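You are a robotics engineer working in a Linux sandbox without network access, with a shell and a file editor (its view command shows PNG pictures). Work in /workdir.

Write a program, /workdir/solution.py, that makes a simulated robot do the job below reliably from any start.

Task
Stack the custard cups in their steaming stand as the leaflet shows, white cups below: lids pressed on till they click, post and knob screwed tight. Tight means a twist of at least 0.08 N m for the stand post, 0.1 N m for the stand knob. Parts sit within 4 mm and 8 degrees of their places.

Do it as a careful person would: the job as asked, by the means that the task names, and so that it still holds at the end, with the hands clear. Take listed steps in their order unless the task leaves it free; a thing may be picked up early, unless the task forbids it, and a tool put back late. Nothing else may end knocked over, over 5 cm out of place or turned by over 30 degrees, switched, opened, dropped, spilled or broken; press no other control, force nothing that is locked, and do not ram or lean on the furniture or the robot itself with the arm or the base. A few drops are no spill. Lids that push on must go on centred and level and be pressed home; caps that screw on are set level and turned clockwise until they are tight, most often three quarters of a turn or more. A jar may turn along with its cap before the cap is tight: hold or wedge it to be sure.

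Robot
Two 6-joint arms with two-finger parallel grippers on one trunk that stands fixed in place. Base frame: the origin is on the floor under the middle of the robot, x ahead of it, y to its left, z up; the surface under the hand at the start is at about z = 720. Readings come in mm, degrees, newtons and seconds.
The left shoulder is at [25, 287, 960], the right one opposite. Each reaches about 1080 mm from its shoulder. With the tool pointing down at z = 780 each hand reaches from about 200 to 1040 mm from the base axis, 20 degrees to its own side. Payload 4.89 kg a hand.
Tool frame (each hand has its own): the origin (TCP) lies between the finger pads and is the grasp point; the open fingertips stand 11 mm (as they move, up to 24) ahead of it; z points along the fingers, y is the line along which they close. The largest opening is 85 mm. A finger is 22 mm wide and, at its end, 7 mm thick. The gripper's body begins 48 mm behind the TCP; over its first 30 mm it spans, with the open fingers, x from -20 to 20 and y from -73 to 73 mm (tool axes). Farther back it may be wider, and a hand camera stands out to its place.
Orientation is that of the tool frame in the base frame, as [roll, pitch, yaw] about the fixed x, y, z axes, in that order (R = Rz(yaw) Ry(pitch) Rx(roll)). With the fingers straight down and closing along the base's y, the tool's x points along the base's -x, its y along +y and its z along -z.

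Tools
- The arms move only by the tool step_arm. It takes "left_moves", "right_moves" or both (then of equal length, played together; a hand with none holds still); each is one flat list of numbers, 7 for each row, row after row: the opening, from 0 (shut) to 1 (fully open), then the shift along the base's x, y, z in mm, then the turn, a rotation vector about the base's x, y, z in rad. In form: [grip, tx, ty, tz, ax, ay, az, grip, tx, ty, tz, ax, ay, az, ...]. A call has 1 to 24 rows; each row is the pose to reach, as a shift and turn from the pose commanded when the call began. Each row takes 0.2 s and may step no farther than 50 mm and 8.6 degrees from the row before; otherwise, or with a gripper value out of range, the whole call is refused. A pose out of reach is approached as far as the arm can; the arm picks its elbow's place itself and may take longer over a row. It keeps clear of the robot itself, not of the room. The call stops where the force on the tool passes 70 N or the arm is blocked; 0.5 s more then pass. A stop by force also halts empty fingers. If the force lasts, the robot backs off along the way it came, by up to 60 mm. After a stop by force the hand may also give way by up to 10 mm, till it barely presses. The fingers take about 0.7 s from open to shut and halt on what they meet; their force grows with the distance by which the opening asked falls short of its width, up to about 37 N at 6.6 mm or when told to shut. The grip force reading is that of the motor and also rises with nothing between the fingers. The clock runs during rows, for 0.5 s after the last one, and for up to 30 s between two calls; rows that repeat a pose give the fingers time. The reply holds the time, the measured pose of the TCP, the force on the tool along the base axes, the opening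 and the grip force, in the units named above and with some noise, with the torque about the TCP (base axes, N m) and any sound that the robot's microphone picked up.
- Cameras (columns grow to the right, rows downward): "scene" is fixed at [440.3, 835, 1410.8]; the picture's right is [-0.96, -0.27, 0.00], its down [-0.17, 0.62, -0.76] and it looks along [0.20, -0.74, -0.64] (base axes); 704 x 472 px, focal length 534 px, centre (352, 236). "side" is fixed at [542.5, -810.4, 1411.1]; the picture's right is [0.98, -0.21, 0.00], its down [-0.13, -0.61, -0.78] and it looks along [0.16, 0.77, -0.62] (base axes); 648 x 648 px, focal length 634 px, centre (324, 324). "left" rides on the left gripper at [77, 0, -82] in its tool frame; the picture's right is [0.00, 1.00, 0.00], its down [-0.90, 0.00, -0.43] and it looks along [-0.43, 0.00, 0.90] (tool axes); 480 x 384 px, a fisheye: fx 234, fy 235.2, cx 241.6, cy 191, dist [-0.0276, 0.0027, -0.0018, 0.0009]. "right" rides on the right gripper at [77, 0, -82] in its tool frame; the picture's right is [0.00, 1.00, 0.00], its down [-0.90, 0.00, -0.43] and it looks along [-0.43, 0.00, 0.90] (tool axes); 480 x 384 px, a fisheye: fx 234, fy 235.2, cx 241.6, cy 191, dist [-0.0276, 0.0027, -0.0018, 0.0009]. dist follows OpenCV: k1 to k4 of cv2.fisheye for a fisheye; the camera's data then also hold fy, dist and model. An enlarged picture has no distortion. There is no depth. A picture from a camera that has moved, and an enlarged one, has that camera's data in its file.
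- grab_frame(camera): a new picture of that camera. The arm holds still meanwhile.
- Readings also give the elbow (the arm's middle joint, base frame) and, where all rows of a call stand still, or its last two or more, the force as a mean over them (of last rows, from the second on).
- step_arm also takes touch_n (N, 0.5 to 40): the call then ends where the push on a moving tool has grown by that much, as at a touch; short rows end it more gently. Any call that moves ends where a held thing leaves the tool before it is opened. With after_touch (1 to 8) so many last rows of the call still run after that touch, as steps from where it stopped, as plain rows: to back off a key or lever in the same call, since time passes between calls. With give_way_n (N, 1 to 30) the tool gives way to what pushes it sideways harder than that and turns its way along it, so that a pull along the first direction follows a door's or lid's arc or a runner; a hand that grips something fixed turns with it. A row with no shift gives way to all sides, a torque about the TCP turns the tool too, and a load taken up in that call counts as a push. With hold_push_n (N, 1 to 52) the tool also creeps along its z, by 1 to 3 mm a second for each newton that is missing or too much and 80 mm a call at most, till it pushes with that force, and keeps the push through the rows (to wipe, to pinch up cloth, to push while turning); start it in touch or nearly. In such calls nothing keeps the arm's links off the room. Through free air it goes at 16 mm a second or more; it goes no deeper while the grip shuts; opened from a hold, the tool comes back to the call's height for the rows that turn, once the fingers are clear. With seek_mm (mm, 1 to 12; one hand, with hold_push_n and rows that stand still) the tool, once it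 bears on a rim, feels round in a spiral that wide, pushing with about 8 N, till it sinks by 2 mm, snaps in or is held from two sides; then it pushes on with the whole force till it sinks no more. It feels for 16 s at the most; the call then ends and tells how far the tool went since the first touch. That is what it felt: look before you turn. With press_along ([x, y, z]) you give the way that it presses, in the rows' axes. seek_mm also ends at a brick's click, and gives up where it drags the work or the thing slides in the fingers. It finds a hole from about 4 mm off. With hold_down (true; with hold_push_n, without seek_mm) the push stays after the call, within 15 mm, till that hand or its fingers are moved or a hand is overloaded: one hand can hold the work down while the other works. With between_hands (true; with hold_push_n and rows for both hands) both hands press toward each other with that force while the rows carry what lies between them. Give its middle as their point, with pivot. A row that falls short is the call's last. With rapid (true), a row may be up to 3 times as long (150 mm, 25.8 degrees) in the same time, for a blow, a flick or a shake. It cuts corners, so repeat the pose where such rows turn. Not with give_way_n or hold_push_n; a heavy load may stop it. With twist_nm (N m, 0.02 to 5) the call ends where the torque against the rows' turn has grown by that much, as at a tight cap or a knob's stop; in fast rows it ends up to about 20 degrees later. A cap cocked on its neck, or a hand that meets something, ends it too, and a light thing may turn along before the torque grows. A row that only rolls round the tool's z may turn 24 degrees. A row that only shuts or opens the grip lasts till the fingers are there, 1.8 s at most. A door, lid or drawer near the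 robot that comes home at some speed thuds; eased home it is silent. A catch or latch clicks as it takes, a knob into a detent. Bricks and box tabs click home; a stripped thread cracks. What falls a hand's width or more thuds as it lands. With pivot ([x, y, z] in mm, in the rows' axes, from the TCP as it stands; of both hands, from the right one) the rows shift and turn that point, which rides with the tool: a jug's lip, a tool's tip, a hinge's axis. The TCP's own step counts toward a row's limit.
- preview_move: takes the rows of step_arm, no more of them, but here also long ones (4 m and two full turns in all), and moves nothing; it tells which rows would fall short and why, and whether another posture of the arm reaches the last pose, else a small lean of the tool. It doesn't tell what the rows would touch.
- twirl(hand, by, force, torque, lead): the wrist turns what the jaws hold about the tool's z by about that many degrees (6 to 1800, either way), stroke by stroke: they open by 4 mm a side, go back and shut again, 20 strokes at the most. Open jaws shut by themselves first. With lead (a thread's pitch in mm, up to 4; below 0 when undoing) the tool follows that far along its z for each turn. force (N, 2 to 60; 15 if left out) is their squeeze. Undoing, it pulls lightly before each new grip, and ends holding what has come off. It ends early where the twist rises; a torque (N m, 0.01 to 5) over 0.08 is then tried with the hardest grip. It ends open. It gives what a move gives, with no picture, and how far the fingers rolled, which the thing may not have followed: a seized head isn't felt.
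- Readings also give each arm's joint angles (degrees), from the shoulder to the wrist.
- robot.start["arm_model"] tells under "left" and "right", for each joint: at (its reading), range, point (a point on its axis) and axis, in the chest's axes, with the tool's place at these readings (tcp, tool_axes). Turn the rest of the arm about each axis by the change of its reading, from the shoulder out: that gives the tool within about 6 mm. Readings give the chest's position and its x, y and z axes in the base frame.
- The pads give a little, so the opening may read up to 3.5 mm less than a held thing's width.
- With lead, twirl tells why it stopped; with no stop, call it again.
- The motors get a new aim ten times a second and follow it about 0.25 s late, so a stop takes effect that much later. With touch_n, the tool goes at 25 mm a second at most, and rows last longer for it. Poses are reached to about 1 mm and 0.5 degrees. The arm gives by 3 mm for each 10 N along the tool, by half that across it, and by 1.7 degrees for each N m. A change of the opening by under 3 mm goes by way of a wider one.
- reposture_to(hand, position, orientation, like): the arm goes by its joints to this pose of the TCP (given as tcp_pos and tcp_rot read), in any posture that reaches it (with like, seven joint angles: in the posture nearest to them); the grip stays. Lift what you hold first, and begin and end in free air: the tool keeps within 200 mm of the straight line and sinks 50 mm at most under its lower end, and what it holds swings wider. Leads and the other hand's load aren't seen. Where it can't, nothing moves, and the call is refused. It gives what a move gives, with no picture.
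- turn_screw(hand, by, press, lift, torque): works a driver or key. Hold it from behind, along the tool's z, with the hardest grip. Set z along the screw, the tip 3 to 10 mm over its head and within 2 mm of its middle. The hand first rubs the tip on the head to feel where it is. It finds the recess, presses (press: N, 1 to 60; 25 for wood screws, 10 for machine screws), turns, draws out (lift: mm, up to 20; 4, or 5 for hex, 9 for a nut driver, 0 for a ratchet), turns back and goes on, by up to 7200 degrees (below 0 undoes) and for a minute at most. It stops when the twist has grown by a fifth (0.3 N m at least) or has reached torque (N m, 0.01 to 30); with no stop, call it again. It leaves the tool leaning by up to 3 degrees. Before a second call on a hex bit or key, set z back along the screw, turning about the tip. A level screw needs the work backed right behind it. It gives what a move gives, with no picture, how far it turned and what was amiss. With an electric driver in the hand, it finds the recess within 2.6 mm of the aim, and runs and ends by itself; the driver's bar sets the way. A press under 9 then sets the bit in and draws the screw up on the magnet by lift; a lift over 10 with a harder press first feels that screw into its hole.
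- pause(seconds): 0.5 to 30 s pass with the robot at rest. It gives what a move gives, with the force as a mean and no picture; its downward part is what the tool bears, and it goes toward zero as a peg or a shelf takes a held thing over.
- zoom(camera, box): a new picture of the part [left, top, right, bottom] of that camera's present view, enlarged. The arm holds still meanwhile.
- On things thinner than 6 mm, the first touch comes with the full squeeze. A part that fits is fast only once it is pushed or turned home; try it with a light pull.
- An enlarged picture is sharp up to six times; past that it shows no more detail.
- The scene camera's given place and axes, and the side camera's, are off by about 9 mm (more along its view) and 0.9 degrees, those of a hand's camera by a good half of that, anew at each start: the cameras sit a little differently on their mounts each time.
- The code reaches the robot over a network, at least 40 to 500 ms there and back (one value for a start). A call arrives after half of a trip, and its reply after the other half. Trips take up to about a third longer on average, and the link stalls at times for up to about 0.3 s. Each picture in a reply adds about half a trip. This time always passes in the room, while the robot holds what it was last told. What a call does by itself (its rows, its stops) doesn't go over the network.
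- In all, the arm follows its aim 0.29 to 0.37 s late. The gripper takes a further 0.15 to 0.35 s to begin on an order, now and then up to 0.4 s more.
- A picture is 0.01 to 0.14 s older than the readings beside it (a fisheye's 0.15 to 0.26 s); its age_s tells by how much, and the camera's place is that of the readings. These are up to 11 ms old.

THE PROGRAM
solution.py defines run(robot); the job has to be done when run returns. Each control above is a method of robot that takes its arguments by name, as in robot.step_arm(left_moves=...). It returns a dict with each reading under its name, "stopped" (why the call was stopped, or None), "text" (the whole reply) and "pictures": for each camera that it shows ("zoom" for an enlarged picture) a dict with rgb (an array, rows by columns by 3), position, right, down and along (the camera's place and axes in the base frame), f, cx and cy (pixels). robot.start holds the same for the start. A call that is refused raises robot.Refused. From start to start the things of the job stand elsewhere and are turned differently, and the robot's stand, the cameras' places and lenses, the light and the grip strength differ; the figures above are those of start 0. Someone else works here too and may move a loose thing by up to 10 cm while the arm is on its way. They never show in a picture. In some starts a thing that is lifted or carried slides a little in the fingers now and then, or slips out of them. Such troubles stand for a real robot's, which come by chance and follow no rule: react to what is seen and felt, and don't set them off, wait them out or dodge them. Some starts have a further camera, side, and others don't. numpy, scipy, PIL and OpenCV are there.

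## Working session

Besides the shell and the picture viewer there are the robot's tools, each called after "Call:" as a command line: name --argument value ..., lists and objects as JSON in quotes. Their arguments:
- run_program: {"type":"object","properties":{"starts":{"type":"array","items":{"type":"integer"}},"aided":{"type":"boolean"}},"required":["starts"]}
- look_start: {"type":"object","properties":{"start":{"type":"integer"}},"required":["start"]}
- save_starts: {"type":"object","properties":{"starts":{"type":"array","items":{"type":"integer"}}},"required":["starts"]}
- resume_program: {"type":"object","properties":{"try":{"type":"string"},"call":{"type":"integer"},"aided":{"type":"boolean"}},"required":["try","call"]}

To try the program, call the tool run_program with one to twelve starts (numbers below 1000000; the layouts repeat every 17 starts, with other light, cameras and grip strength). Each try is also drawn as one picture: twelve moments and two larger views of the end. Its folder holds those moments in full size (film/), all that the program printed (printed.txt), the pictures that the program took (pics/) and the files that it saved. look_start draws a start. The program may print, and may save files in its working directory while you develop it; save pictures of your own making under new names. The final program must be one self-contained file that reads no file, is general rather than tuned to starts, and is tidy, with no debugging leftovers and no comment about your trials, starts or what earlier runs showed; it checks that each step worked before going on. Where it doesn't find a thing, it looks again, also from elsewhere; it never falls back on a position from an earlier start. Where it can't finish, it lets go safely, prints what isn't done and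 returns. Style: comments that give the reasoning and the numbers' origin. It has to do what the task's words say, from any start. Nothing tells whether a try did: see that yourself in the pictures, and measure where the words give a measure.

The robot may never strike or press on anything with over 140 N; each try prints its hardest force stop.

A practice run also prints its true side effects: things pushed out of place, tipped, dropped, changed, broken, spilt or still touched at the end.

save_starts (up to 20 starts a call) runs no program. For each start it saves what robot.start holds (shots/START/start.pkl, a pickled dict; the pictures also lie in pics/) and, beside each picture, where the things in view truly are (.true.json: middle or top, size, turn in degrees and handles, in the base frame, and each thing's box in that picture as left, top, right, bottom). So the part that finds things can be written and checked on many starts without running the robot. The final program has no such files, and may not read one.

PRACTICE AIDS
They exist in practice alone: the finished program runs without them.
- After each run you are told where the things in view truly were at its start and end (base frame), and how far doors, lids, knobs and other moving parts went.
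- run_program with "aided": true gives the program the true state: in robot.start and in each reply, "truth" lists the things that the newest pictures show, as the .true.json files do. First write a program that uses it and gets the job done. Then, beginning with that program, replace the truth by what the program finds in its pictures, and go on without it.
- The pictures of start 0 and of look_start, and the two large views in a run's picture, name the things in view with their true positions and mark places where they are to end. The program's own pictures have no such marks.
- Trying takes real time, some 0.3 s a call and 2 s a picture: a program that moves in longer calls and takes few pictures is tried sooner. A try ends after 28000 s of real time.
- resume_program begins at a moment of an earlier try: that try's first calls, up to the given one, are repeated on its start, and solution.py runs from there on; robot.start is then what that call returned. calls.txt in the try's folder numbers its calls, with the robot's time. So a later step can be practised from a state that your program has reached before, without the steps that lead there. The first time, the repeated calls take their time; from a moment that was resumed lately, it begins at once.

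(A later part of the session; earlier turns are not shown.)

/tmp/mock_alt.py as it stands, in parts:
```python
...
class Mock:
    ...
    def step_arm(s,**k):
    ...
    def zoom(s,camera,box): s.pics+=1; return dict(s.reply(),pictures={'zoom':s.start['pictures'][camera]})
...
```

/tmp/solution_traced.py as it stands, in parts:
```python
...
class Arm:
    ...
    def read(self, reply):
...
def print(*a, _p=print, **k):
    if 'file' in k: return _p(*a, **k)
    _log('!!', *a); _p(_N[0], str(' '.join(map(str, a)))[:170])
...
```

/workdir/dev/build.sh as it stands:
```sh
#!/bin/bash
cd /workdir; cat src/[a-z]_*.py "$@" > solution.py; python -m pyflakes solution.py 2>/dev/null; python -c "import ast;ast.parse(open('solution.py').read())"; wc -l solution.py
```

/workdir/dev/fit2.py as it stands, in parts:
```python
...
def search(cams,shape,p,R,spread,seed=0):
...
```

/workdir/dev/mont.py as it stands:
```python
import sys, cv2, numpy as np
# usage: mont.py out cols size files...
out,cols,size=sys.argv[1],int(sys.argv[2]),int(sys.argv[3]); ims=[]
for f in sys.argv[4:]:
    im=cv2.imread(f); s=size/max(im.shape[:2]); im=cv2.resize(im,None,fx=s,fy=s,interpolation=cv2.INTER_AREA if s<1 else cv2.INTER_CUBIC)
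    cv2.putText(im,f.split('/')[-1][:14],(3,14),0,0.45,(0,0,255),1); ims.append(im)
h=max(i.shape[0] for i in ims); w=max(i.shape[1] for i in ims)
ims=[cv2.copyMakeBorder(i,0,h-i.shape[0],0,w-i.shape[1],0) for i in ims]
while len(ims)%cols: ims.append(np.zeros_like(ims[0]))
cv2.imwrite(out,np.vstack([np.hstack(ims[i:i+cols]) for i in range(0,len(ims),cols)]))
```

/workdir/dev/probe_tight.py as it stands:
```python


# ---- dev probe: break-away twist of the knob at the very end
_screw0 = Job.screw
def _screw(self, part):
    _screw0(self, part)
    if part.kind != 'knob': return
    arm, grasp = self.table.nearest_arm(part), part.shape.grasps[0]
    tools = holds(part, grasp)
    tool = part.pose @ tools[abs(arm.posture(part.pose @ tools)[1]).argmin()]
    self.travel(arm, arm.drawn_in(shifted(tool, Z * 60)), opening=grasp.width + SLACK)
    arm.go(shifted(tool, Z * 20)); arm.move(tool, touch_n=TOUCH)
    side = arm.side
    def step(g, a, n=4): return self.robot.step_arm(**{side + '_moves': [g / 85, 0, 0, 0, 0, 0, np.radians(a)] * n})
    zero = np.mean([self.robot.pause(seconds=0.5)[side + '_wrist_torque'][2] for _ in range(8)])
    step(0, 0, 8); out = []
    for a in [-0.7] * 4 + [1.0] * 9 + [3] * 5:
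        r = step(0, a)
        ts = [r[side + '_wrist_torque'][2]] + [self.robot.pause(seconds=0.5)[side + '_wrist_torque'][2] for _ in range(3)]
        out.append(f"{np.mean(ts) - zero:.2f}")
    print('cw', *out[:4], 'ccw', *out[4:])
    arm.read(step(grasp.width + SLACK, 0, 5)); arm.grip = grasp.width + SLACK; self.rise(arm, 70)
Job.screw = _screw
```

```bash
cd /workdir; for s in 137 141 142 144; do echo == $s; grep "twirl" runs/023_start$s/trace.txt | sed -e "s/{'hand.*'lead': 1.0}//" | cut -c1-220; done; echo; tail -n 100 runs/023_start141/trace.txt | grep -v pause | cut -c1-200 | head -60
```

```text
== 137
  76  307.4     twirl l   [826.7 139.5 848.9] F [-0.1  0.1 -0.2] T [0.02, -0.07, 0.02] o 25.2 0.0  {'fingers rolled': 1050.0, 'strokes': 7}
  77  329.5     twirl l   [826.2 139.8 848.8] F [-0.1  0.  -0.2] T [0.01, 0.0, -0.01] o 25.2 0.0 the twist at the wrist rose to the torque asked for {'fingers rolled': 22.0, 'strokes': 2}
 391 1162.8     twirl l   [826.8 139.4 914.6] F [-0.1  0.1 -0.2] T [0.01, 0.01, -0.02] o 52.2 0.0  {'fingers rolled': 1050.0, 'strokes': 7}
 392 1231.5     twirl l   [826.9 139.9 913.4] F [ 0.5 -0.3 -0.1] T [0.02, -0.05, 0.01] o 52.5 0.1  {'fingers rolled': 900.0, 'strokes': 6}
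 393 1270.8     twirl l   [826.6 139.5 913.9] F [-0.2  0.1  0.2] T [0.0, -0.02, 0.01] o 53.2 0.0 the twist at the wrist rose to the torque asked for {'fingers rolled': 224.0, 'strokes': 4}
 465 1547.6     twirl l   [826.  140.  916.4] F [-0.2 -0.1  0. ] T [0.0, 0.02, 0.01] o 51.5 0.0 the twist at the wrist rose to the torque asked for {'fingers rolled': 0.0, 'strokes': 2}
== 141
  78  282.8     twirl l   [879.4 139.6 850. ] F [ 0.2  0.1 -0.2] T [0.03, 0.02, 0.02] o 24.6 0.1  {'fingers rolled': 1050.0, 'strokes': 7}
  79  304.7     twirl l   [879.  139.4 850.4] F [ 0.1 -0.1  0. ] T [-0.04, 0.0, -0.02] o 24.6 0.1 the twist at the wrist rose to the torque asked for {'fingers rolled': 17.0, 'strokes': 2}
 397 1062.8     twirl l   [878.2 139.4 915. ] F [-0.3 -0.1 -0. ] T [-0.03, 0.01, 0.01] o 52.6 0.0  {'fingers rolled': 1050.0, 'strokes': 7}
 398 1130.7     twirl l   [878.7 139.6 913.7] F [-0.1  0.2 -0.1] T [-0.03, 0.0, 0.03] o 52.6 0.0  {'fingers rolled': 900.0, 'strokes': 6}
 399 1168.2     twirl l   [878.5 139.8 913.7] F [ 0.1 -0.   0.1] T [0.02, -0.02, -0.03] o 53.8 0.0 the twist at the wrist rose to the torque asked for {'fingers rolled': 225.0, 'strokes': 4}
== 142
  73  261.1     twirl l   [527.7 190.  847. ] F [ 0.1  0.1 -0.1] T [0.01, -0.02, 0.01] o 24.7 0.3  {'fingers rolled': 1050.0, 'strokes': 7}
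  74  281.8     twirl l   [527.7 190.  847.4] F [-0.2  0.2 -0.1] T [-0.02, -0.04, -0.02] o 24.7 0.0 the twist at the wrist rose to the torque asked for {'fingers rolled': 19.0, 'strokes': 2}
 381  986.2     twirl l   [527.9 189.8 914.7] F [0.1 0.  0. ] T [0.04, 0.02, 0.01] o 50.6 0.1  {'fingers rolled': 1060.0, 'strokes': 7}
 382 1051.7     twirl l   [527.7 190.2 912.7] F [0.  0.1 0.1] T [-0.01, -0.03, -0.01] o 51.9 0.1  {'fingers rolled': 890.0, 'strokes': 6}
 383 1088.9     twirl l   [527.6 190.1 912.6] F [0.1 0.3 0. ] T [-0.03, 0.03, 0.0] o 51.9 0.0 the twist at the wrist rose to the torque asked for {'fingers rolled': 229.0, 'strokes': 4}
== 144
  78  290.9     twirl l   [828.2  40.1 850.2] F [-0.2 -0.2  0.1] T [-0.04, -0.02, 0.02] o 24.9 0.1  {'fingers rolled': 1050.0, 'strokes': 7}
  79  312.5     twirl l   [827.9  40.2 850.1] F [-0.1  0.2 -0.1] T [0.02, 0.0, 0.01] o 24.9 0.0 the twist at the wrist rose to the torque asked for {'fingers rolled': 19.0, 'strokes': 2}
 389 1085.4     twirl l   [828.4  40.2 915.6] F [-0.1 -0.  -0.1] T [-0.03, 0.01, -0.01] o 51.7 0.1  {'fingers rolled': 1050.0, 'strokes': 7}
 390 1152.3     twirl l   [828.4  40.2 913.5] F [ 0.5 -0.5 -0.1] T [0.0, -0.02, -0.01] o 52.3 0.0  {'fingers rolled': 900.0, 'strokes': 6}
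 391 1190.7     twirl l   [828.9  40.2 914.1] F [-0.1 -0.2 -0.1] T [0.02, 0.0, -0.01] o 53.2 0.0 the twist at the wrist rose to the torque asked for {'fingers rolled': 228.0, 'strokes': 4}

 394  989.4       fit 7 1 tier@[881.3 139.2 800.1]t0.0y-178.5q0.33 d [ 1.2 -0.3  0. ]
 395  991.5     step_arm l 5r g52  [879.4 139.6 937.6] F [0.  0.6 0.5] T [0.02, 0.0, 0.0] o 52.6 0.1  
 396  993.3     step_arm l 2r g52 {'touch_n': 4} [879.6 139.7 916. ] F [ 0.8  0.3 -0.3] T [-0.03, -0.02, 0.0] o 52.6 0.0  
 397 1062.8     twirl l  {'hand': 'left', 'by': 1800, 'force': 20, 'torque': 0.17, 'lead': 1.0} [878.2 139.4 915. ] F [-0.3 -0.1 -0. ] T [-0.03, 0.01, 0.01] o 52.6 0.0  {'fingers rolled': 1050.0, 'str
 398 1130.7     twirl l  {'hand': 'left', 'by': 1800, 'force': 20, 'torque': 0.17, 'lead': 1.0} [878.7 139.6 913.7] F [-0.1  0.2 -0.1] T [-0.03, 0.0, 0.03] o 52.6 0.0  {'fingers rolled': 900.0, 'strok
 399 1168.2     twirl l  {'hand': 'left', 'by': 1800, 'force': 20, 'torque': 0.17, 'lead': 1.0} [878.5 139.8 913.7] F [ 0.1 -0.   0.1] T [0.02, -0.02, -0.03] o 53.8 0.0 the twist at the wrist rose to 
 400 1170.0     step_arm l 2r g52  [878.5 139.9 913.7] F [0.  0.2 0. ] T [0.01, -0.01, 0.03] o 52.4 0.0  
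 401 1171.8     step_arm l 5r g52  [879.8 139.9 983.4] F [-0.5  0.8  0.8] T [0.04, 0.0, -0.01] o 52.4 0.1  
 401 1171.8 > check left knob@[879.6 139.2 874.1]t0.0y-24.9q0.33 [879.6 139.2 874.1] 0
 402 1171.8       fit 1 1 knob@[875.8 139.7 875.9]t5.8y-31.4q0.38 d [-0.3 -0.3  0.3]
 402 1171.8       fit 1 1 knob@[878.7 139.4 874.4]t0.0y-31.8q0.41 d [-0.1  0.   0.2]
 403 1173.8     step_arm l 4r g52  [879.6 139.7 972.6] F [ 0.3  0.2 -0.2] T [0.01, -0.01, 0.02] o 52.4 0.1  
 404 1175.0     step_arm l 2r g52  [878.8 137.5 933.2] F [-0.1 -1.3 -0.3] T [0.01, -0.02, 0.0] o 52.4 0.0  
 405 1176.8     step_arm l 2r g52 {'touch_n': 4} [879.6 138.4 913.1] F [ 0.2 -0.5  0. ] T [0.0, 0.01, -0.01] o 52.4 0.0  
 414 1188.2     step_arm l 8r g0  [879.7 139.  913.2] F [0.2 1.6 0.3] T [0.02, -0.02, 0.01] o 35.7 20.9  
 415 1189.8     step_arm l 4r g0  [879.6 138.9 913.2] F [2.1 2.1 1.6] T [0.01, -0.01, 0.1] o 35.7 20.6  
 419 1194.5     step_arm l 4r g0  [879.6 138.9 913.2] F [0.6 0.5 2.2] T [0.04, 0.05, 0.13] o 35.7 20.8  
 423 1199.3     step_arm l 4r g0  [879.6 138.9 913.2] F [0.7 0.5 2.9] T [0.01, 0.0, 0.12] o 35.7 21.4  
 427 1204.0     step_arm l 4r g0  [879.6 138.9 913.2] F [0.4 0.7 2.6] T [0.03, -0.01, 0.11] o 35.7 20.0  
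 431 1208.8     step_arm l 4r g0  [879.5 138.9 913.2] F [0.6 0.6 2.8] T [0.03, -0.02, -0.16] o 35.7 20.8  
 435 1213.5     step_arm l 4r g0  [879.5 138.9 913.2] F [0.1 0.3 0.6] T [0.0, 0.03, -0.12] o 35.7 21.2  
 439 1218.3     step_arm l 4r g0  [879.5 139.  913.2] F [ 0.   0.3 -0.1] T [0.01, 0.0, -0.11] o 35.7 20.8  
 443 1223.0     step_arm l 4r g0  [879.6 139.  913.2] F [-0.1  0.4 -0.4] T [-0.02, -0.01, -0.1] o 35.7 21.2  
 447 1227.8     step_arm l 4r g0  [879.6 139.  913.2] F [-0.1  0.1  0.1] T [0.02, -0.01, -0.12] o 35.7 20.6  
 451 1232.5     step_arm l 4r g0  [879.6 139.  913.2] F [-0.1 -0.1  0.3] T [0.02, -0.02, -0.08] o 35.7 20.8  
 455 1237.3     step_arm l 4r g0  [879.4 139.1 913.2] F [ 2.5 -1.3  0. ] T [0.0, -0.06, -0.08] o 35.7 20.9  
 459 1242.0     step_arm l 4r g0  [879.6 139.2 913.2] F [-1.8 -2.3  0. ] T [-0.03, 0.04, -0.08] o 35.7 20.5  
 463 1246.8     step_arm l 4r g0  [879.7 139.2 913.2] F [-0.1 -0.7 -0.1] T [0.03, -0.01, -0.05] o 35.7 20.6  
 467 1251.5     step_arm l 4r g0  [879.8 139.3 913.2] F [-1.7 -2.3 -0.2] T [0.03, 0.0, -0.11] o 35.7 20.6  
 471 1256.2     step_arm l 4r g0  [879.8 139.3 913.2] F [-0.7 -0.4 -0.4] T [0.01, -0.02, -0.07] o 35.7 20.9  
 475 1261.0     step_arm l 4r g0  [879.8 139.3 913.2] F [-0.4  0.  -0.2] T [0.01, -0.04, -0.09] o 35.7 20.6  
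 479 1265.7     step_arm l 4r g0  [879.7 139.4 913.2] F [-0.1  0.3  0. ] T [0.01, -0.02, -0.13] o 35.7 20.6  
 483 1270.5     step_arm l 4r g0  [879.7 139.4 913.2] F [-0.1  0.4  0. ] T [-0.01, 0.03, -0.08] o 35.7 20.6  
 486 1273.7 !! cw 0.08 0.08 0.08 0.08 ccw -0.07 -0.04 -0.05 -0.04 -0.05 -0.03 -0.04 -0.02 -0.03 -0.05 -0.05 -0.03 -0.04 -0.03
 487 1275.8     step_arm l 5r g52  [879.7 139.4 913.3] F [-0.1 -0.   0.2] T [-0.01, -0.02, -0.01] o 52.4 0.0  
 488 1277.6     step_arm l 5r g52  [879.2 138.8 982.7] F [ 0.1 -0.3  0. ] T [-0.01, 0.0, 0.03] o 52.4 0.1  
 489 1282.6     step_arm l 21r g52  [ 499.8  560.1 1079.9] F [ 0.3 -0.1  0.1] T [0.01, -0.03, 0.04] o 52.4 0.0  
 489 1282.6 !! stacked 18 cpu 208
```

```bash
cd /workdir && python - <<'EOF'
import re
for s in (137,141,142,144):
    L=open(f'runs/023_start{s}/trace.txt').read().split('\n')
    i=max(k for k,l in enumerate(L) if 'step_arm' in l and '8r g0' in l)
    out=[];cur=[]
    for l in L[i+1:]:
        m=re.search(r'T \[([^\]]*)\]',l)
        if not m: continue
        t=float(m.group(1).split(',')[2])
        if 'step_arm' in l:
            if cur: out.append(cur)
            cur=[t]
            if ' g0 ' not in l: cur=[];break
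        else: cur.append(t)
    print(s)
    for j in range(4): print('  ', 'move ' if j==0 else f'pause{j}', ' '.join(f'{c[j]:+.2f}' for c in out if len(c)==4))
EOF
grep -n "Setback\|!!" runs/023_start137/trace.txt; awk '$1>=393 && $1<=470' runs/023_start137/trace.txt | grep -v "      fit\|step_arm" | cut -c1-200 | head -60
```

```text
137
   move  +0.12 +0.15 +0.16 +0.15 -0.09 -0.12 -0.10 -0.08 -0.11 -0.10 -0.05 -0.09 -0.14 -0.09 -0.08 -0.08 -0.09 -0.05
   pause1 +0.04 +0.09 +0.09 +0.05 -0.04 -0.04 -0.04 -0.06 -0.03 -0.06 -0.01 -0.04 -0.01 -0.03 -0.04 -0.04 -0.07 -0.01
   pause2 +0.04 +0.07 +0.04 +0.05 -0.04 -0.06 -0.03 -0.04 +0.00 -0.05 -0.01 -0.04 -0.03 -0.03 -0.05 -0.03 -0.02 -0.04
   pause3 +0.03 +0.07 +0.03 +0.05 -0.02 +0.00 +0.05 -0.06 -0.02 +0.01 -0.02 -0.01 -0.02 -0.03 -0.02 -0.01 -0.02 -0.01
141
   move  +0.10 +0.13 +0.12 +0.11 -0.16 -0.12 -0.11 -0.10 -0.12 -0.08 -0.08 -0.08 -0.05 -0.11 -0.07 -0.09 -0.13 -0.08
   pause1 +0.10 +0.06 +0.07 +0.05 -0.06 -0.06 -0.07 -0.04 -0.06 -0.02 -0.04 -0.05 -0.04 -0.04 -0.05 -0.03 -0.02 -0.02
   pause2 +0.04 +0.04 +0.02 +0.08 -0.06 -0.03 +0.00 -0.06 -0.05 -0.03 -0.04 +0.00 -0.02 -0.03 -0.07 +0.00 -0.03 -0.04
   pause3 +0.04 +0.07 +0.06 +0.06 -0.02 +0.03 -0.05 +0.01 -0.02 -0.03 -0.03 +0.01 -0.05 -0.04 -0.04 -0.04 -0.02 -0.02
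142
   move  +0.17 +0.15 +0.12 +0.11 -0.10 -0.07 -0.07 -0.05 -0.09 -0.08 -0.07 -0.08 -0.07 -0.05 -0.06 -0.05 -0.09 -0.08
   pause1 +0.09 +0.07 +0.07 +0.05 -0.02 -0.03 -0.06 -0.02 -0.05 -0.06 -0.04 -0.04 -0.02 -0.06 -0.04 -0.03 -0.01 -0.06
   pause2 +0.08 +0.05 +0.06 +0.06 -0.01 -0.03 -0.05 -0.02 -0.04 -0.03 +0.01 -0.01 -0.03 +0.00 +0.01 -0.02 -0.04 -0.05
   pause3 +0.05 +0.07 +0.04 +0.06 -0.01 -0.04 +0.03 +0.01 -0.02 +0.01 -0.04 +0.00 -0.02 -0.03 -0.03 -0.02 +0.02 -0.04
144
   move  +0.13 +0.12 +0.11 +0.12 -0.15 -0.11 -0.12 -0.12 -0.07 -0.08 -0.11 -0.10 -0.10 -0.07 -0.06 -0.10 -0.07 -0.06
   pause1 +0.06 +0.04 +0.08 +0.08 -0.09 -0.08 -0.05 -0.02 -0.02 -0.05 -0.05 -0.05 -0.02 -0.02 -0.03 -0.04 -0.07 -0.03
   pause2 +0.04 -0.03 +0.06 +0.04 -0.02 -0.05 -0.06 -0.03 +0.00 +0.01 +0.00 -0.01 -0.02 -0.02 -0.06 -0.02 -0.04 -0.04
   pause3 +0.07 +0.04 +0.02 +0.06 -0.04 -0.01 -0.03 -0.02 +0.03 -0.03 -0.03 -0.02 -0.02 +0.01 +0.00 -0.01 -0.04 -0.02
325: 191  606.1 !! Setback with 8 parts stacked: the yellow lid slipped out of the fingers
604: 323  920.0 !! Setback with 15 parts stacked: the teal lid slipped out of the fingers
744: 396 1274.9 !! Setback with 18 parts stacked: the knob does not sit in its place
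900: 552 1680.1 !! cw 0.04 0.08 0.07 0.06 ccw -0.06 -0.07 -0.04 -0.07 -0.05 -0.06 -0.04 -0.06 -0.06 -0.06 -0.06 -0.05 -0.06 -0.04
904: 555 1690.8 !! stacked 18 cpu 283
 393 1270.8     twirl l  {'hand': 'left', 'by': 1800, 'force': 20, 'torque': 0.17, 'lead': 1.0} [826.6 139.5 913.9] F [-0.2  0.1  0.2] T [0.0, -0.02, 0.01] o 53.2 0.0 the twist at the wrist rose to th
 395 1274.9 > check left knob@[826.  139.3 874.1]t0.0y20.2q0.31 [826.  139.3 874.1] 0
 396 1274.9 !! Setback with 18 parts stacked: the knob does not sit in its place
 396 1274.9 > recover
 396 1274.9 > free_hand
 398 1280.0 > hunt knob@[826.  139.3 874.1]t0.0y20.2q0.31
 400 1283.3       seek 1 60 knob@[826.5 139.5 872.7]t1.2y12.1q0.28 d [ 0.8  0.3 -1.4]
 402 1293.4       seek 1 60 knob@[827.  139.6 873.1]t0.0y14.4q0.28 d [ 0.9  0.3 -1. ]
 413 1328.1       seek 1 60 knob@[ 813.3 -271.1  733.6]t16.0y-19.2q0.09 d [ 53.6 -21.7   5.1]
 415 1336.7       seek 1 60 knob@[ 587.1 -153.3  720.9]t1.9y-22.1q0.09 d [-53.   20.2  -7.1]
 420 1358.5       seek 1 60 knob@[536.2  61.5 743.8]t82.4y-75.6q0.11 d [-47.6 -24.6   3.3]
 425 1379.2       seek 1 60 knob@[1166.6 -448.9  735.1]t77.3y-53.5q0.12 d [ 2.5 -5.  -4.2]
 427 1387.6       seek 1 60 knob@[1172.5 -449.7  736.5]t71.8y59.4q0.14 d [44.9 -3.2 -1.4]
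 443 1434.5       seek 1 60 knob@[ 906.1 -146.   728.8]t69.6y39.0q0.11 d [ -0.4 -57.9  -8.6]
 445 1445.7       seek 1 60 knob@[ 586.3 -180.2  718.7]t2.6y19.3q0.08 d [-55.5  -3.6  -9.3]
 447 1456.2       seek 1 60 knob@[ 801.1 -272.5  723.8]t14.4y31.0q0.09 d [ 37.9 -22.9  -4.7]
 449 1467.5       seek 1 60 knob@[ 669.9 -643.8  733.6]t15.5y-11.0q0.14 d [ 10.5 -25.7   5.1]
 451 1477.4       seek 1 60 knob@[ 996.4 -459.   728.6]t9.2y21.1q0.09 d [0.6 5.6 0.4]
 456 1499.8       seek 1 60 knob@[826.7 139.4 873.8]t0.9y11.9q0.31 d [-48.6  -0.3  73.7]
 458 1509.6       seek 1 60 knob@[825.3 230.5 871.1]t56.1y46.7q0.11 d [37.1 47.1 64.6]
 460 1519.5       seek 1 60 knob@[814.8 141.8 869.8]t13.7y18.7q0.14 d [17.9 44.5 69.3]
 460 1519.5 > screw knob@[826.  139.3 874.1]t0.0y11.9q0.31
 461 1528.8 > sight_stand left knob@[826.  139.3 874.1]t0.0y11.9q0.31
 465 1547.6     twirl l  {'hand': 'left', 'by': 1800, 'force': 20, 'torque': 0.17, 'lead': 1.0} [826.  140.  916.4] F [-0.2 -0.1  0. ] T [0.0, 0.02, 0.01] o 51.5 0.0 the twist at the wrist rose to the
 467 1551.1 > check left knob@[826.1 139.3 874.1]t0.0y11.9q0.35 [826.1 139.3 874.1] 0
```

```bash
cd /workdir && cat > solution.py <<'EOF'
import numpy as np
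def run(robot):
    side = 'left'
    def step(g, a, n=1):
        return robot.step_arm(**{side + '_moves': [g / 85, 0, 0, 0, 0, 0, np.radians(a)] * n})
    def truth():
        r = robot.zoom(camera='scene', box=[100, 50, 600, 450])
        return [(t.get('name'), {k: v for k, v in t.items() if 'turn' in k}) for t in r.get('truth', []) if any(w in str(t.get('name')) for w in ('foot', 'post'))]
    step(0, 0, 8); print(truth())
    for sign, blocks in ((1, 3), (-1, 9)):
        for b in range(blocks):
            out = []
            for _ in range(6):
                r = step(0, 1.5 * sign); out.append(f"{r[side + '_wrist_torque'][2]:+.2f}" + (str(r.get('heard')) if r.get('heard') else ''))
            print(f"{r[side + '_tcp_rot'][2]:.1f}", *out, truth())
EOF
```

```text
(no output)
```

Call:
resume_program --try "020_start139" --call 77 --aided true

```text
start 139: the program ran to its end; ended at 409 s after 86 calls; force stops 0; side effects: custard post is still touched; picture: runs/024_start139/film.png
truly, at the start (base frame, mm): stand foot middle [875.0, 108.0, 742.0], turned -88.0 degrees; cup tier middle [875.0, 316.0, 756.0], turned -88.0 degrees; vanilla custard cup middle [734.0, 230.0, 749.0], turned 167.0 degrees; vanilla custard cup middle [846.0, 450.0, 749.0], turned 87.0 degrees; vanilla custard cup middle [738.0, 85.0, 749.0], turned -88.0 degrees; cup tier middle [873.0, -85.0, 756.0], turned -177.0 degrees; chocolate custard cup middle [734.0, -16.0, 749.0], turned -169.0 degrees; chocolate custard cup middle [821.0, -249.0, 749.0], turned -98.0 degrees; chocolate custard cup middle [851.0, -408.0, 741.0], turned -149.0 degrees; drip cover middle [698.0, 438.0, 737.0], turned -88.0 degrees; stand post middle [925.0, -261.0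, 799.0], turned -88.0 degrees; cup lid middle [649.0, 267.0, 734.0], turned -88.0 degrees; cup lid middle [651.0, 175.0, 734.0], turned -88.0 degrees; cup lid middle [611.0, 76.0, 733.0], turned 43.0 degrees; cup lid middle [656.0, -20.0, 734.0], turned 81.0 degrees; cup lid middle [643.0, -146.0, 734.0], turned 24.0 degrees
truly, at the end (base frame, mm): stand foot middle [877.0, 103.0, 742.0], turned -95.0 degrees; cup tier middle [875.0, 316.0, 756.0], turned -88.0 degrees; vanilla custard cup middle [734.0, 230.0, 749.0], turned 167.0 degrees; vanilla custard cup middle [846.0, 450.0, 749.0], turned 87.0 degrees; vanilla custard cup middle [738.0, 85.0, 749.0], turned -88.0 degrees; cup tier middle [873.0, -85.0, 756.0], turned -177.0 degrees; chocolate custard cup middle [734.0, -16.0, 749.0], turned -169.0 degrees; chocolate custard cup middle [821.0, -249.0, 749.0], turned -98.0 degrees; chocolate custard cup middle [851.0, -408.0, 741.0], turned -149.0 degrees; drip cover middle [698.0, 438.0, 737.0], turned -88.0 degrees; stand post middle [877.0, 103.0, 816.0], turned -62.0 degrees; cup lid middle [649.0, 267.0, 734.0], turned -88.0 degrees; cup lid middle [651.0, 175.0, 734.0], turned -88.0 degrees; cup lid middle [610.0, 76.0, 733.0], turned 43.0 degrees; cup lid middle [656.0, -20.0, 734.0], turned 81.0 degrees; cup lid middle [643.0, -146.0, 734.0], turned 24.0 degrees
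[('stand foot', {}), ('stand post', {})]
179.2 -0.15 -0.19 -0.15 -0.10 -0.12 -0.10 [('stand foot', {}), ('stand post', {})]
-171.7 -0.13 -0.13 -0.12 -0.13 -0.09 -0.10 [('stand foot', {}), ('stand post', {})]
-162.7 -0.07 -0.06 -0.05 +0.01 -0.02 -0.03 [('stand foot', {}), ('stand post', {})]
-171.3 +0.06 +0.06 +0.08 +0.10 +0.07 +0.08 [('stand foot', {}), ('stand post', {})]
179.9 +0.09 +0.09 +0.05 +0.11 +0.13 +0.11 [('stand foot', {}), ('stand post', {})]
170.9 +0.15 +0.10 +0.10 +0.11 +0.09 +0.13 [('stand foot', {}), ('stand post', {})]
162.0 +0.14 +0.13 +0.37 +0.36 +0.29 +0.25 [('stand foot', {}), ('stand post', {})]
152.6 +0.25 +0.24 +0.14 +0.18 +0.17 +0.15 [('stand foot', {}), ('stand post', {})]
143.8 +0.18 +0.21 +0.16 +0.16 +0.15 +0.14 [('stand foot', {}), ('stand post', {})]
134.8 +0.15 +0.10 +0.18 +0.20 +0.27 +0.30 [('stand foot', {}), ('stand post', {})]
125.8 +0.21 +0.39 +0.30 +0.29 +0.27 +0.16 [('stand foot', {}), ('stand post', {})]
117.0 +0.19 +0.22 +0.21 +0.19 +0.12 +0.23 [('stand foot', {}), ('stand post', {})]
```

```bash
cd /workdir && python - <<'EOF'
s=open('dev/probe_tight.py').read()
i=s.index("    zero = "); j=s.index("    arm.read(step(")
s=s[:i]+'''    step(0, 0, 8)
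    for sign, n in ((1, 16), (-1, 28)):
        out = []
        for _ in range(n):
            r = step(0, 1.5 * sign, 1); out.append(f"{100 * r[side + '_wrist_torque'][2]:.0f}" + (str(r.get('heard')) if r.get('heard') else ''))
        print(side, 'ccw' if sign > 0 else 'cw', *out)
'''+s[j:]
open('dev/probe_tight.py','w').write(s)
EOF
dev/build.sh dev/trace.py dev/probe_tight.py; awk '$1>=394 && $1<=396' runs/023_start137/trace.txt | cut -c1-200; python dev/mont.py /tmp/m.png 3 420 runs/023_start137/v0396.jpg runs/023_start137/v0400.jpg runs/023_start137/v0468.jpg
```

```text
1912 solution.py
 394 1272.9     step_arm l 2r g52  [826.6 139.5 913.9] F [ 0.  -0.  -0.1] T [-0.01, 0.05, -0.01] o 52.3 0.0  
 395 1274.9     step_arm l 5r g52  [827.5 138.8 983.9] F [-0.6 -0.1  0.5] T [-0.01, -0.01, 0.02] o 52.3 0.1  
 395 1274.9 > check left knob@[826.  139.3 874.1]t0.0y20.2q0.31 [826.  139.3 874.1] 0
 396 1274.9       fit 1 1 knob@[823.7 138.5 872.6]t10.0y9.1q0.35 d [ 0.  0. -0.]
 396 1274.9       fit 1 1 knob@[827.2 139.8 874.2]t0.0y10.9q0.31 d [ 0.1  0.3 -0.4]
 396 1274.9 !! Setback with 18 parts stacked: the knob does not sit in its place
 396 1274.9 > recover
 396 1274.9 > free_hand
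```

View /tmp/m.png

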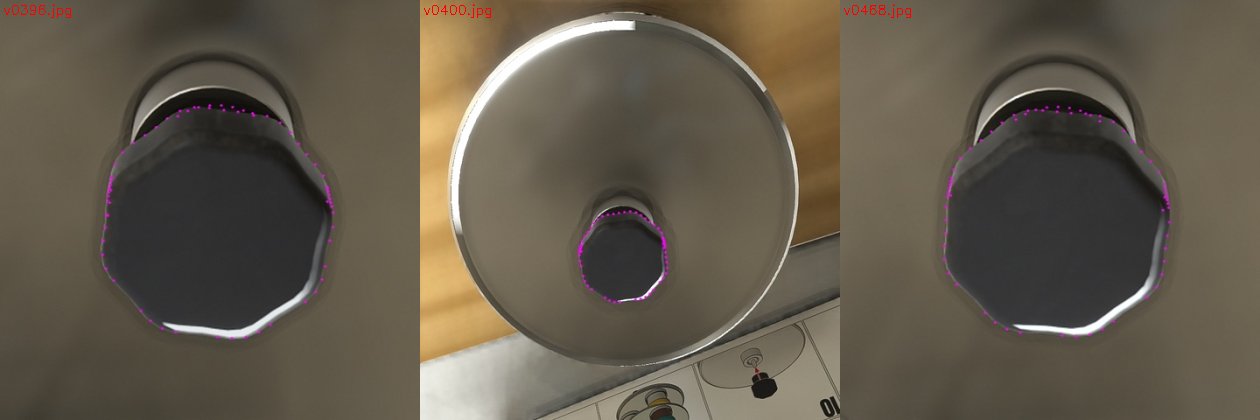

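Call:
run_program --starts '[145,147,148]'

```text
start 145: the program ran to its end; ended at 3326 s after 1124 calls; force stops 0; side effects: none; picture: runs/025_start145/film.png
truly, at the start (base frame, mm): stand foot middle [931.0, 199.0, 742.0], turned -89.0 degrees; cup tier middle [932.0, 407.0, 756.0], turned -89.0 degrees; vanilla custard cup middle [797.0, 469.0, 749.0], turned 15.0 degrees; vanilla custard cup middle [792.0, 269.0, 749.0], turned -89.0 degrees; vanilla custard cup middle [794.0, 339.0, 749.0], turned 170.0 degrees; cup tier middle [940.0, -9.0, 756.0], turned -89.0 degrees; chocolate custard cup middle [768.0, 83.0, 749.0], turned -66.0 degrees; chocolate custard cup middle [715.0, -210.0, 749.0], turned -36.0 degrees; chocolate custard cup middle [864.0, -310.0, 741.0], turned 75.0 degrees; drip cover middle [718.0, 612.0, 737.0], turned -78.0 degrees; stand post middle [979.0, -170.0, 799.0], turned -89.0 degrees; cup lid middle [703.0, 382.0, 734.0], turned 33.0 degrees; cup lid middle [686.0, 278.0, 734.0], turned 116.0 degrees; cup lid middle [710.0, 175.0, 734.0], turned -89.0 degrees; cup lid middle [811.0, -56.0, 734.0], turned 95.0 degrees; cup lid middle [672.0, 35.0, 734.0], turned -117.0 degrees
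truly, at the end (base frame, mm): stand foot middle [902.0, 216.0, 742.0], turned -87.0 degrees; cup tier middle [903.0, 216.0, 772.0], turned -90.0 degrees; vanilla custard cup middle [929.0, 262.0, 769.0], turned 108.0 degrees; vanilla custard cup middle [849.0, 215.0, 769.0], turned -89.0 degrees; vanilla custard cup middle [930.0, 171.0, 769.0], turned 20.0 degrees; cup tier middle [903.0, 215.0, 828.0], turned -91.0 degrees; chocolate custard cup middle [928.0, 168.0, 825.0], turned 170.0 degrees; chocolate custard cup middle [930.0, 260.0, 825.0], turned 23.0 degrees; chocolate custard cup middle [839.0, 133.0, 759.0], turned -143.0 degrees; drip cover middle [718.0, 612.0, 737.0], turned -78.0 degrees; stand post middle [902.0, 216.0, 816.0], turned -56.0 degrees; cup lid middle [930.0, 171.0, 788.0], turned -7.0 degrees; cup lid middle [929.0, 262.0, 788.0], turned 136.0 degrees; cup lid middle [849.0, 215.0, 788.0], turned -121.0 degrees; cup lid middle [811.0, -56.0, 734.0], turned 95.0 degrees; cup lid middle [671.0, 35.0, 734.0], turned -117.0 degrees
35 Setback with 1 parts stacked: the teal lid did not stay where it was seen
270 Setback with 10 parts stacked: the brown cup slipped out of the fingers
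375 Setback with 11 parts stacked: the brown cup slipped out of the fingers
456 Setback with 11 parts stacked: the fingers did not close on the brown cup
520 Setback with 11 parts stacked: no arm can bring the brown cup to its place
595 Setback with 11 parts stacked: the fingers did not close on the brown cup
659 Setback with 11 parts stacked: no arm can bring the brown cup to its place
766 Setback with 12 parts stacked: no arm can bring the brown cup to its place
826 Setback with 12 parts stacked: no arm can bring the brown cup to its place
886 Setback with 12 parts stacked: no arm can bring the brown cup to its place
946 Setback with 12 parts stacked: no arm can bring the brown cup to its place
1006 Setback with 12 parts stacked: no arm can bring the brown cup to its place
1066 Setback with 12 parts stacked: no arm can bring the brown cup to its place
1121 Setback with 12 parts stacked: no arm can bring the brown cup to its place
1121 Not done: stack the brown cup, stack the teal lid, stack the teal lid, stack the teal lid, stack the cover, stack the knob
1124 stacked 12 cpu 829

start 147: the program ran to its end; ended at 1338 s after 436 calls; force stops 0; side effects: none; picture: runs/025_start147/film.png
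truly, at the start (base frame, mm): stand foot middle [778.0, 240.0, 742.0], turned -90.0 degrees; cup tier middle [783.0, 448.0, 756.0], turned -90.0 degrees; vanilla custard cup middle [640.0, 405.0, 749.0], turned -90.0 degrees; vanilla custard cup middle [640.0, 313.0, 749.0], turned -90.0 degrees; vanilla custard cup middle [640.0, 221.0, 749.0], turned -90.0 degrees; cup tier middle [783.0, 32.0, 756.0], turned -90.0 degrees; chocolate custard cup middle [623.0, 128.0, 749.0], turned -49.0 degrees; chocolate custard cup middle [614.0, -181.0, 749.0], turned -60.0 degrees; chocolate custard cup middle [725.0, -224.0, 741.0], turned -134.0 degrees; drip cover middle [632.0, 671.0, 737.0], turned 51.0 degrees; stand post middle [818.0, -130.0, 799.0], turned -90.0 degrees; cup lid middle [556.0, 405.0, 734.0], turned -90.0 degrees; cup lid middle [556.0, 313.0, 734.0], turned -90.0 degrees; cup lid middle [544.0, 233.0, 734.0], turned -167.0 degrees; cup lid middle [512.0, 133.0, 733.0], turned 176.0 degrees; cup lid middle [609.0, -77.0, 734.0], turned -113.0 degrees
truly, at the end (base frame, mm): stand foot middle [778.0, 240.0, 742.0], turned -90.0 degrees; cup tier middle [778.0, 240.0, 828.0], turned -88.0 degrees; vanilla custard cup middle [723.0, 239.0, 769.0], turned -129.0 degrees; vanilla custard cup middle [804.0, 193.0, 769.0], turned -97.0 degrees; vanilla custard cup middle [802.0, 286.0, 769.0], turned -59.0 degrees; cup tier middle [777.0, 239.0, 772.0], turned -89.0 degrees; chocolate custard cup middle [807.0, 196.0, 825.0], turned -46.0 degrees; chocolate custard cup middle [802.0, 286.0, 825.0], turned 2.0 degrees; chocolate custard cup middle [726.0, 237.0, 825.0], turned -102.0 degrees; drip cover middle [778.0, 240.0, 865.0], turned 14.0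 degrees; stand post middle [778.0, 240.0, 816.0], turned -56.0 degrees; cup lid middle [723.0, 239.0, 788.0], turned -60.0 degrees; cup lid middle [802.0, 286.0, 788.0], turned -113.0 degrees; cup lid middle [804.0, 193.0, 788.0], turned 178.0 degrees; cup lid middle [726.0, 237.0, 844.0], turned -168.0 degrees; cup lid middle [807.0, 196.0, 844.0], turned -112.0 degrees
106 Setback with 3 parts stacked: the white cup slipped out of the fingers
114 Setback with 3 parts stacked: the white cup is not where it was seen
351 Setback with 17 parts stacked: the knob is not where it was seen
405 left ccw -8 -12 -13 -13 -13 -17 -14 -13 -14 -14 -11 -7 -16 -10 -13 -10
433 left cw 15 12 9 15 12 16 11 13 13 19 17 18 16 17 20 21 18 19 22 17 25 20 22 21 24 23 19 18
436 stacked 18 cpu 178

start 148: the program ran to its end; ended at 1235 s after 453 calls; force stops 0; side effects: none; picture: runs/025_start148/film.png
truly, at the start (base frame, mm): stand foot middle [878.0, 190.0, 742.0], turned -90.0 degrees; cup tier middle [883.0, 398.0, 756.0], turned -90.0 degrees; vanilla custard cup middle [629.0, 436.0, 749.0], turned -68.0 degrees; vanilla custard cup middle [667.0, 249.0, 749.0], turned -99.0 degrees; vanilla custard cup middle [740.0, 171.0, 749.0], turned -90.0 degrees; cup tier middle [883.0, -18.0, 756.0], turned -90.0 degrees; chocolate custard cup middle [625.0, -35.0, 749.0], turned 152.0 degrees; chocolate custard cup middle [805.0, -153.0, 749.0], turned 85.0 degrees; chocolate custard cup middle [705.0, -158.0, 749.0], turned -61.0 degrees; drip cover middle [757.0, 597.0, 737.0], turned 11.0 degrees; stand post middle [918.0, -180.0, 799.0], turned -90.0 degrees; cup lid middle [722.0, 389.0, 734.0], turned 177.0 degrees; cup lid middle [613.0, 330.0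, 733.0], turned -92.0 degrees; cup lid middle [612.0, 151.0, 733.0], turned 71.0 degrees; cup lid middle [656.0, 49.0, 734.0], turned -90.0 degrees; cup lid middle [830.0, -282.0, 726.0], turned -124.0 degrees
truly, at the end (base frame, mm): stand foot middle [878.0, 190.0, 742.0], turned -90.0 degrees; cup tier middle [878.0, 191.0, 828.0], turned -88.0 degrees; vanilla custard cup middle [824.0, 190.0, 769.0], turned -98.0 degrees; vanilla custard cup middle [904.0, 146.0, 769.0], turned 160.0 degrees; vanilla custard cup middle [903.0, 237.0, 769.0], turned -60.0 degrees; cup tier middle [877.0, 191.0, 772.0], turned -90.0 degrees; chocolate custard cup middle [903.0, 238.0, 825.0], turned -156.0 degrees; chocolate custard cup middle [825.0, 190.0, 825.0], turned 108.0 degrees; chocolate custard cup middle [906.0, 146.0, 825.0], turned -22.0 degrees; drip cover middle [877.0, 191.0, 865.0], turned -30.0 degrees; stand post middle [878.0, 190.0, 816.0], turned -66.0 degrees; cup lid middle [824.0, 190.0, 788.0], turned 167.0 degrees; cup lid middle [903.0, 237.0, 788.0], turned -64.0 degrees; cup lid middle [904.0, 146.0, 788.0], turned 49.0 degrees; cup lid middle [903.0, 238.0, 844.0], turned -49.0 degrees; cup lid middle [825.0, 190.0, 844.0], turned -142.0 degrees
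85 Setback with 2 parts stacked: the tier is not where it was seen
253 Setback with 11 parts stacked: the brown cup slipped out of the fingers
422 left ccw -18 -17 -14 -13 -11 -14 -19 -18 -13 -13 -15 -11 -12 -11 -13 -10
450 left cw 14 14 13 17 17 12 19 15 17 18 19 20 17 21 19 18 21 20 21 17 17 20 19 21 23 24 28 23
453 stacked 18 cpu 192
```

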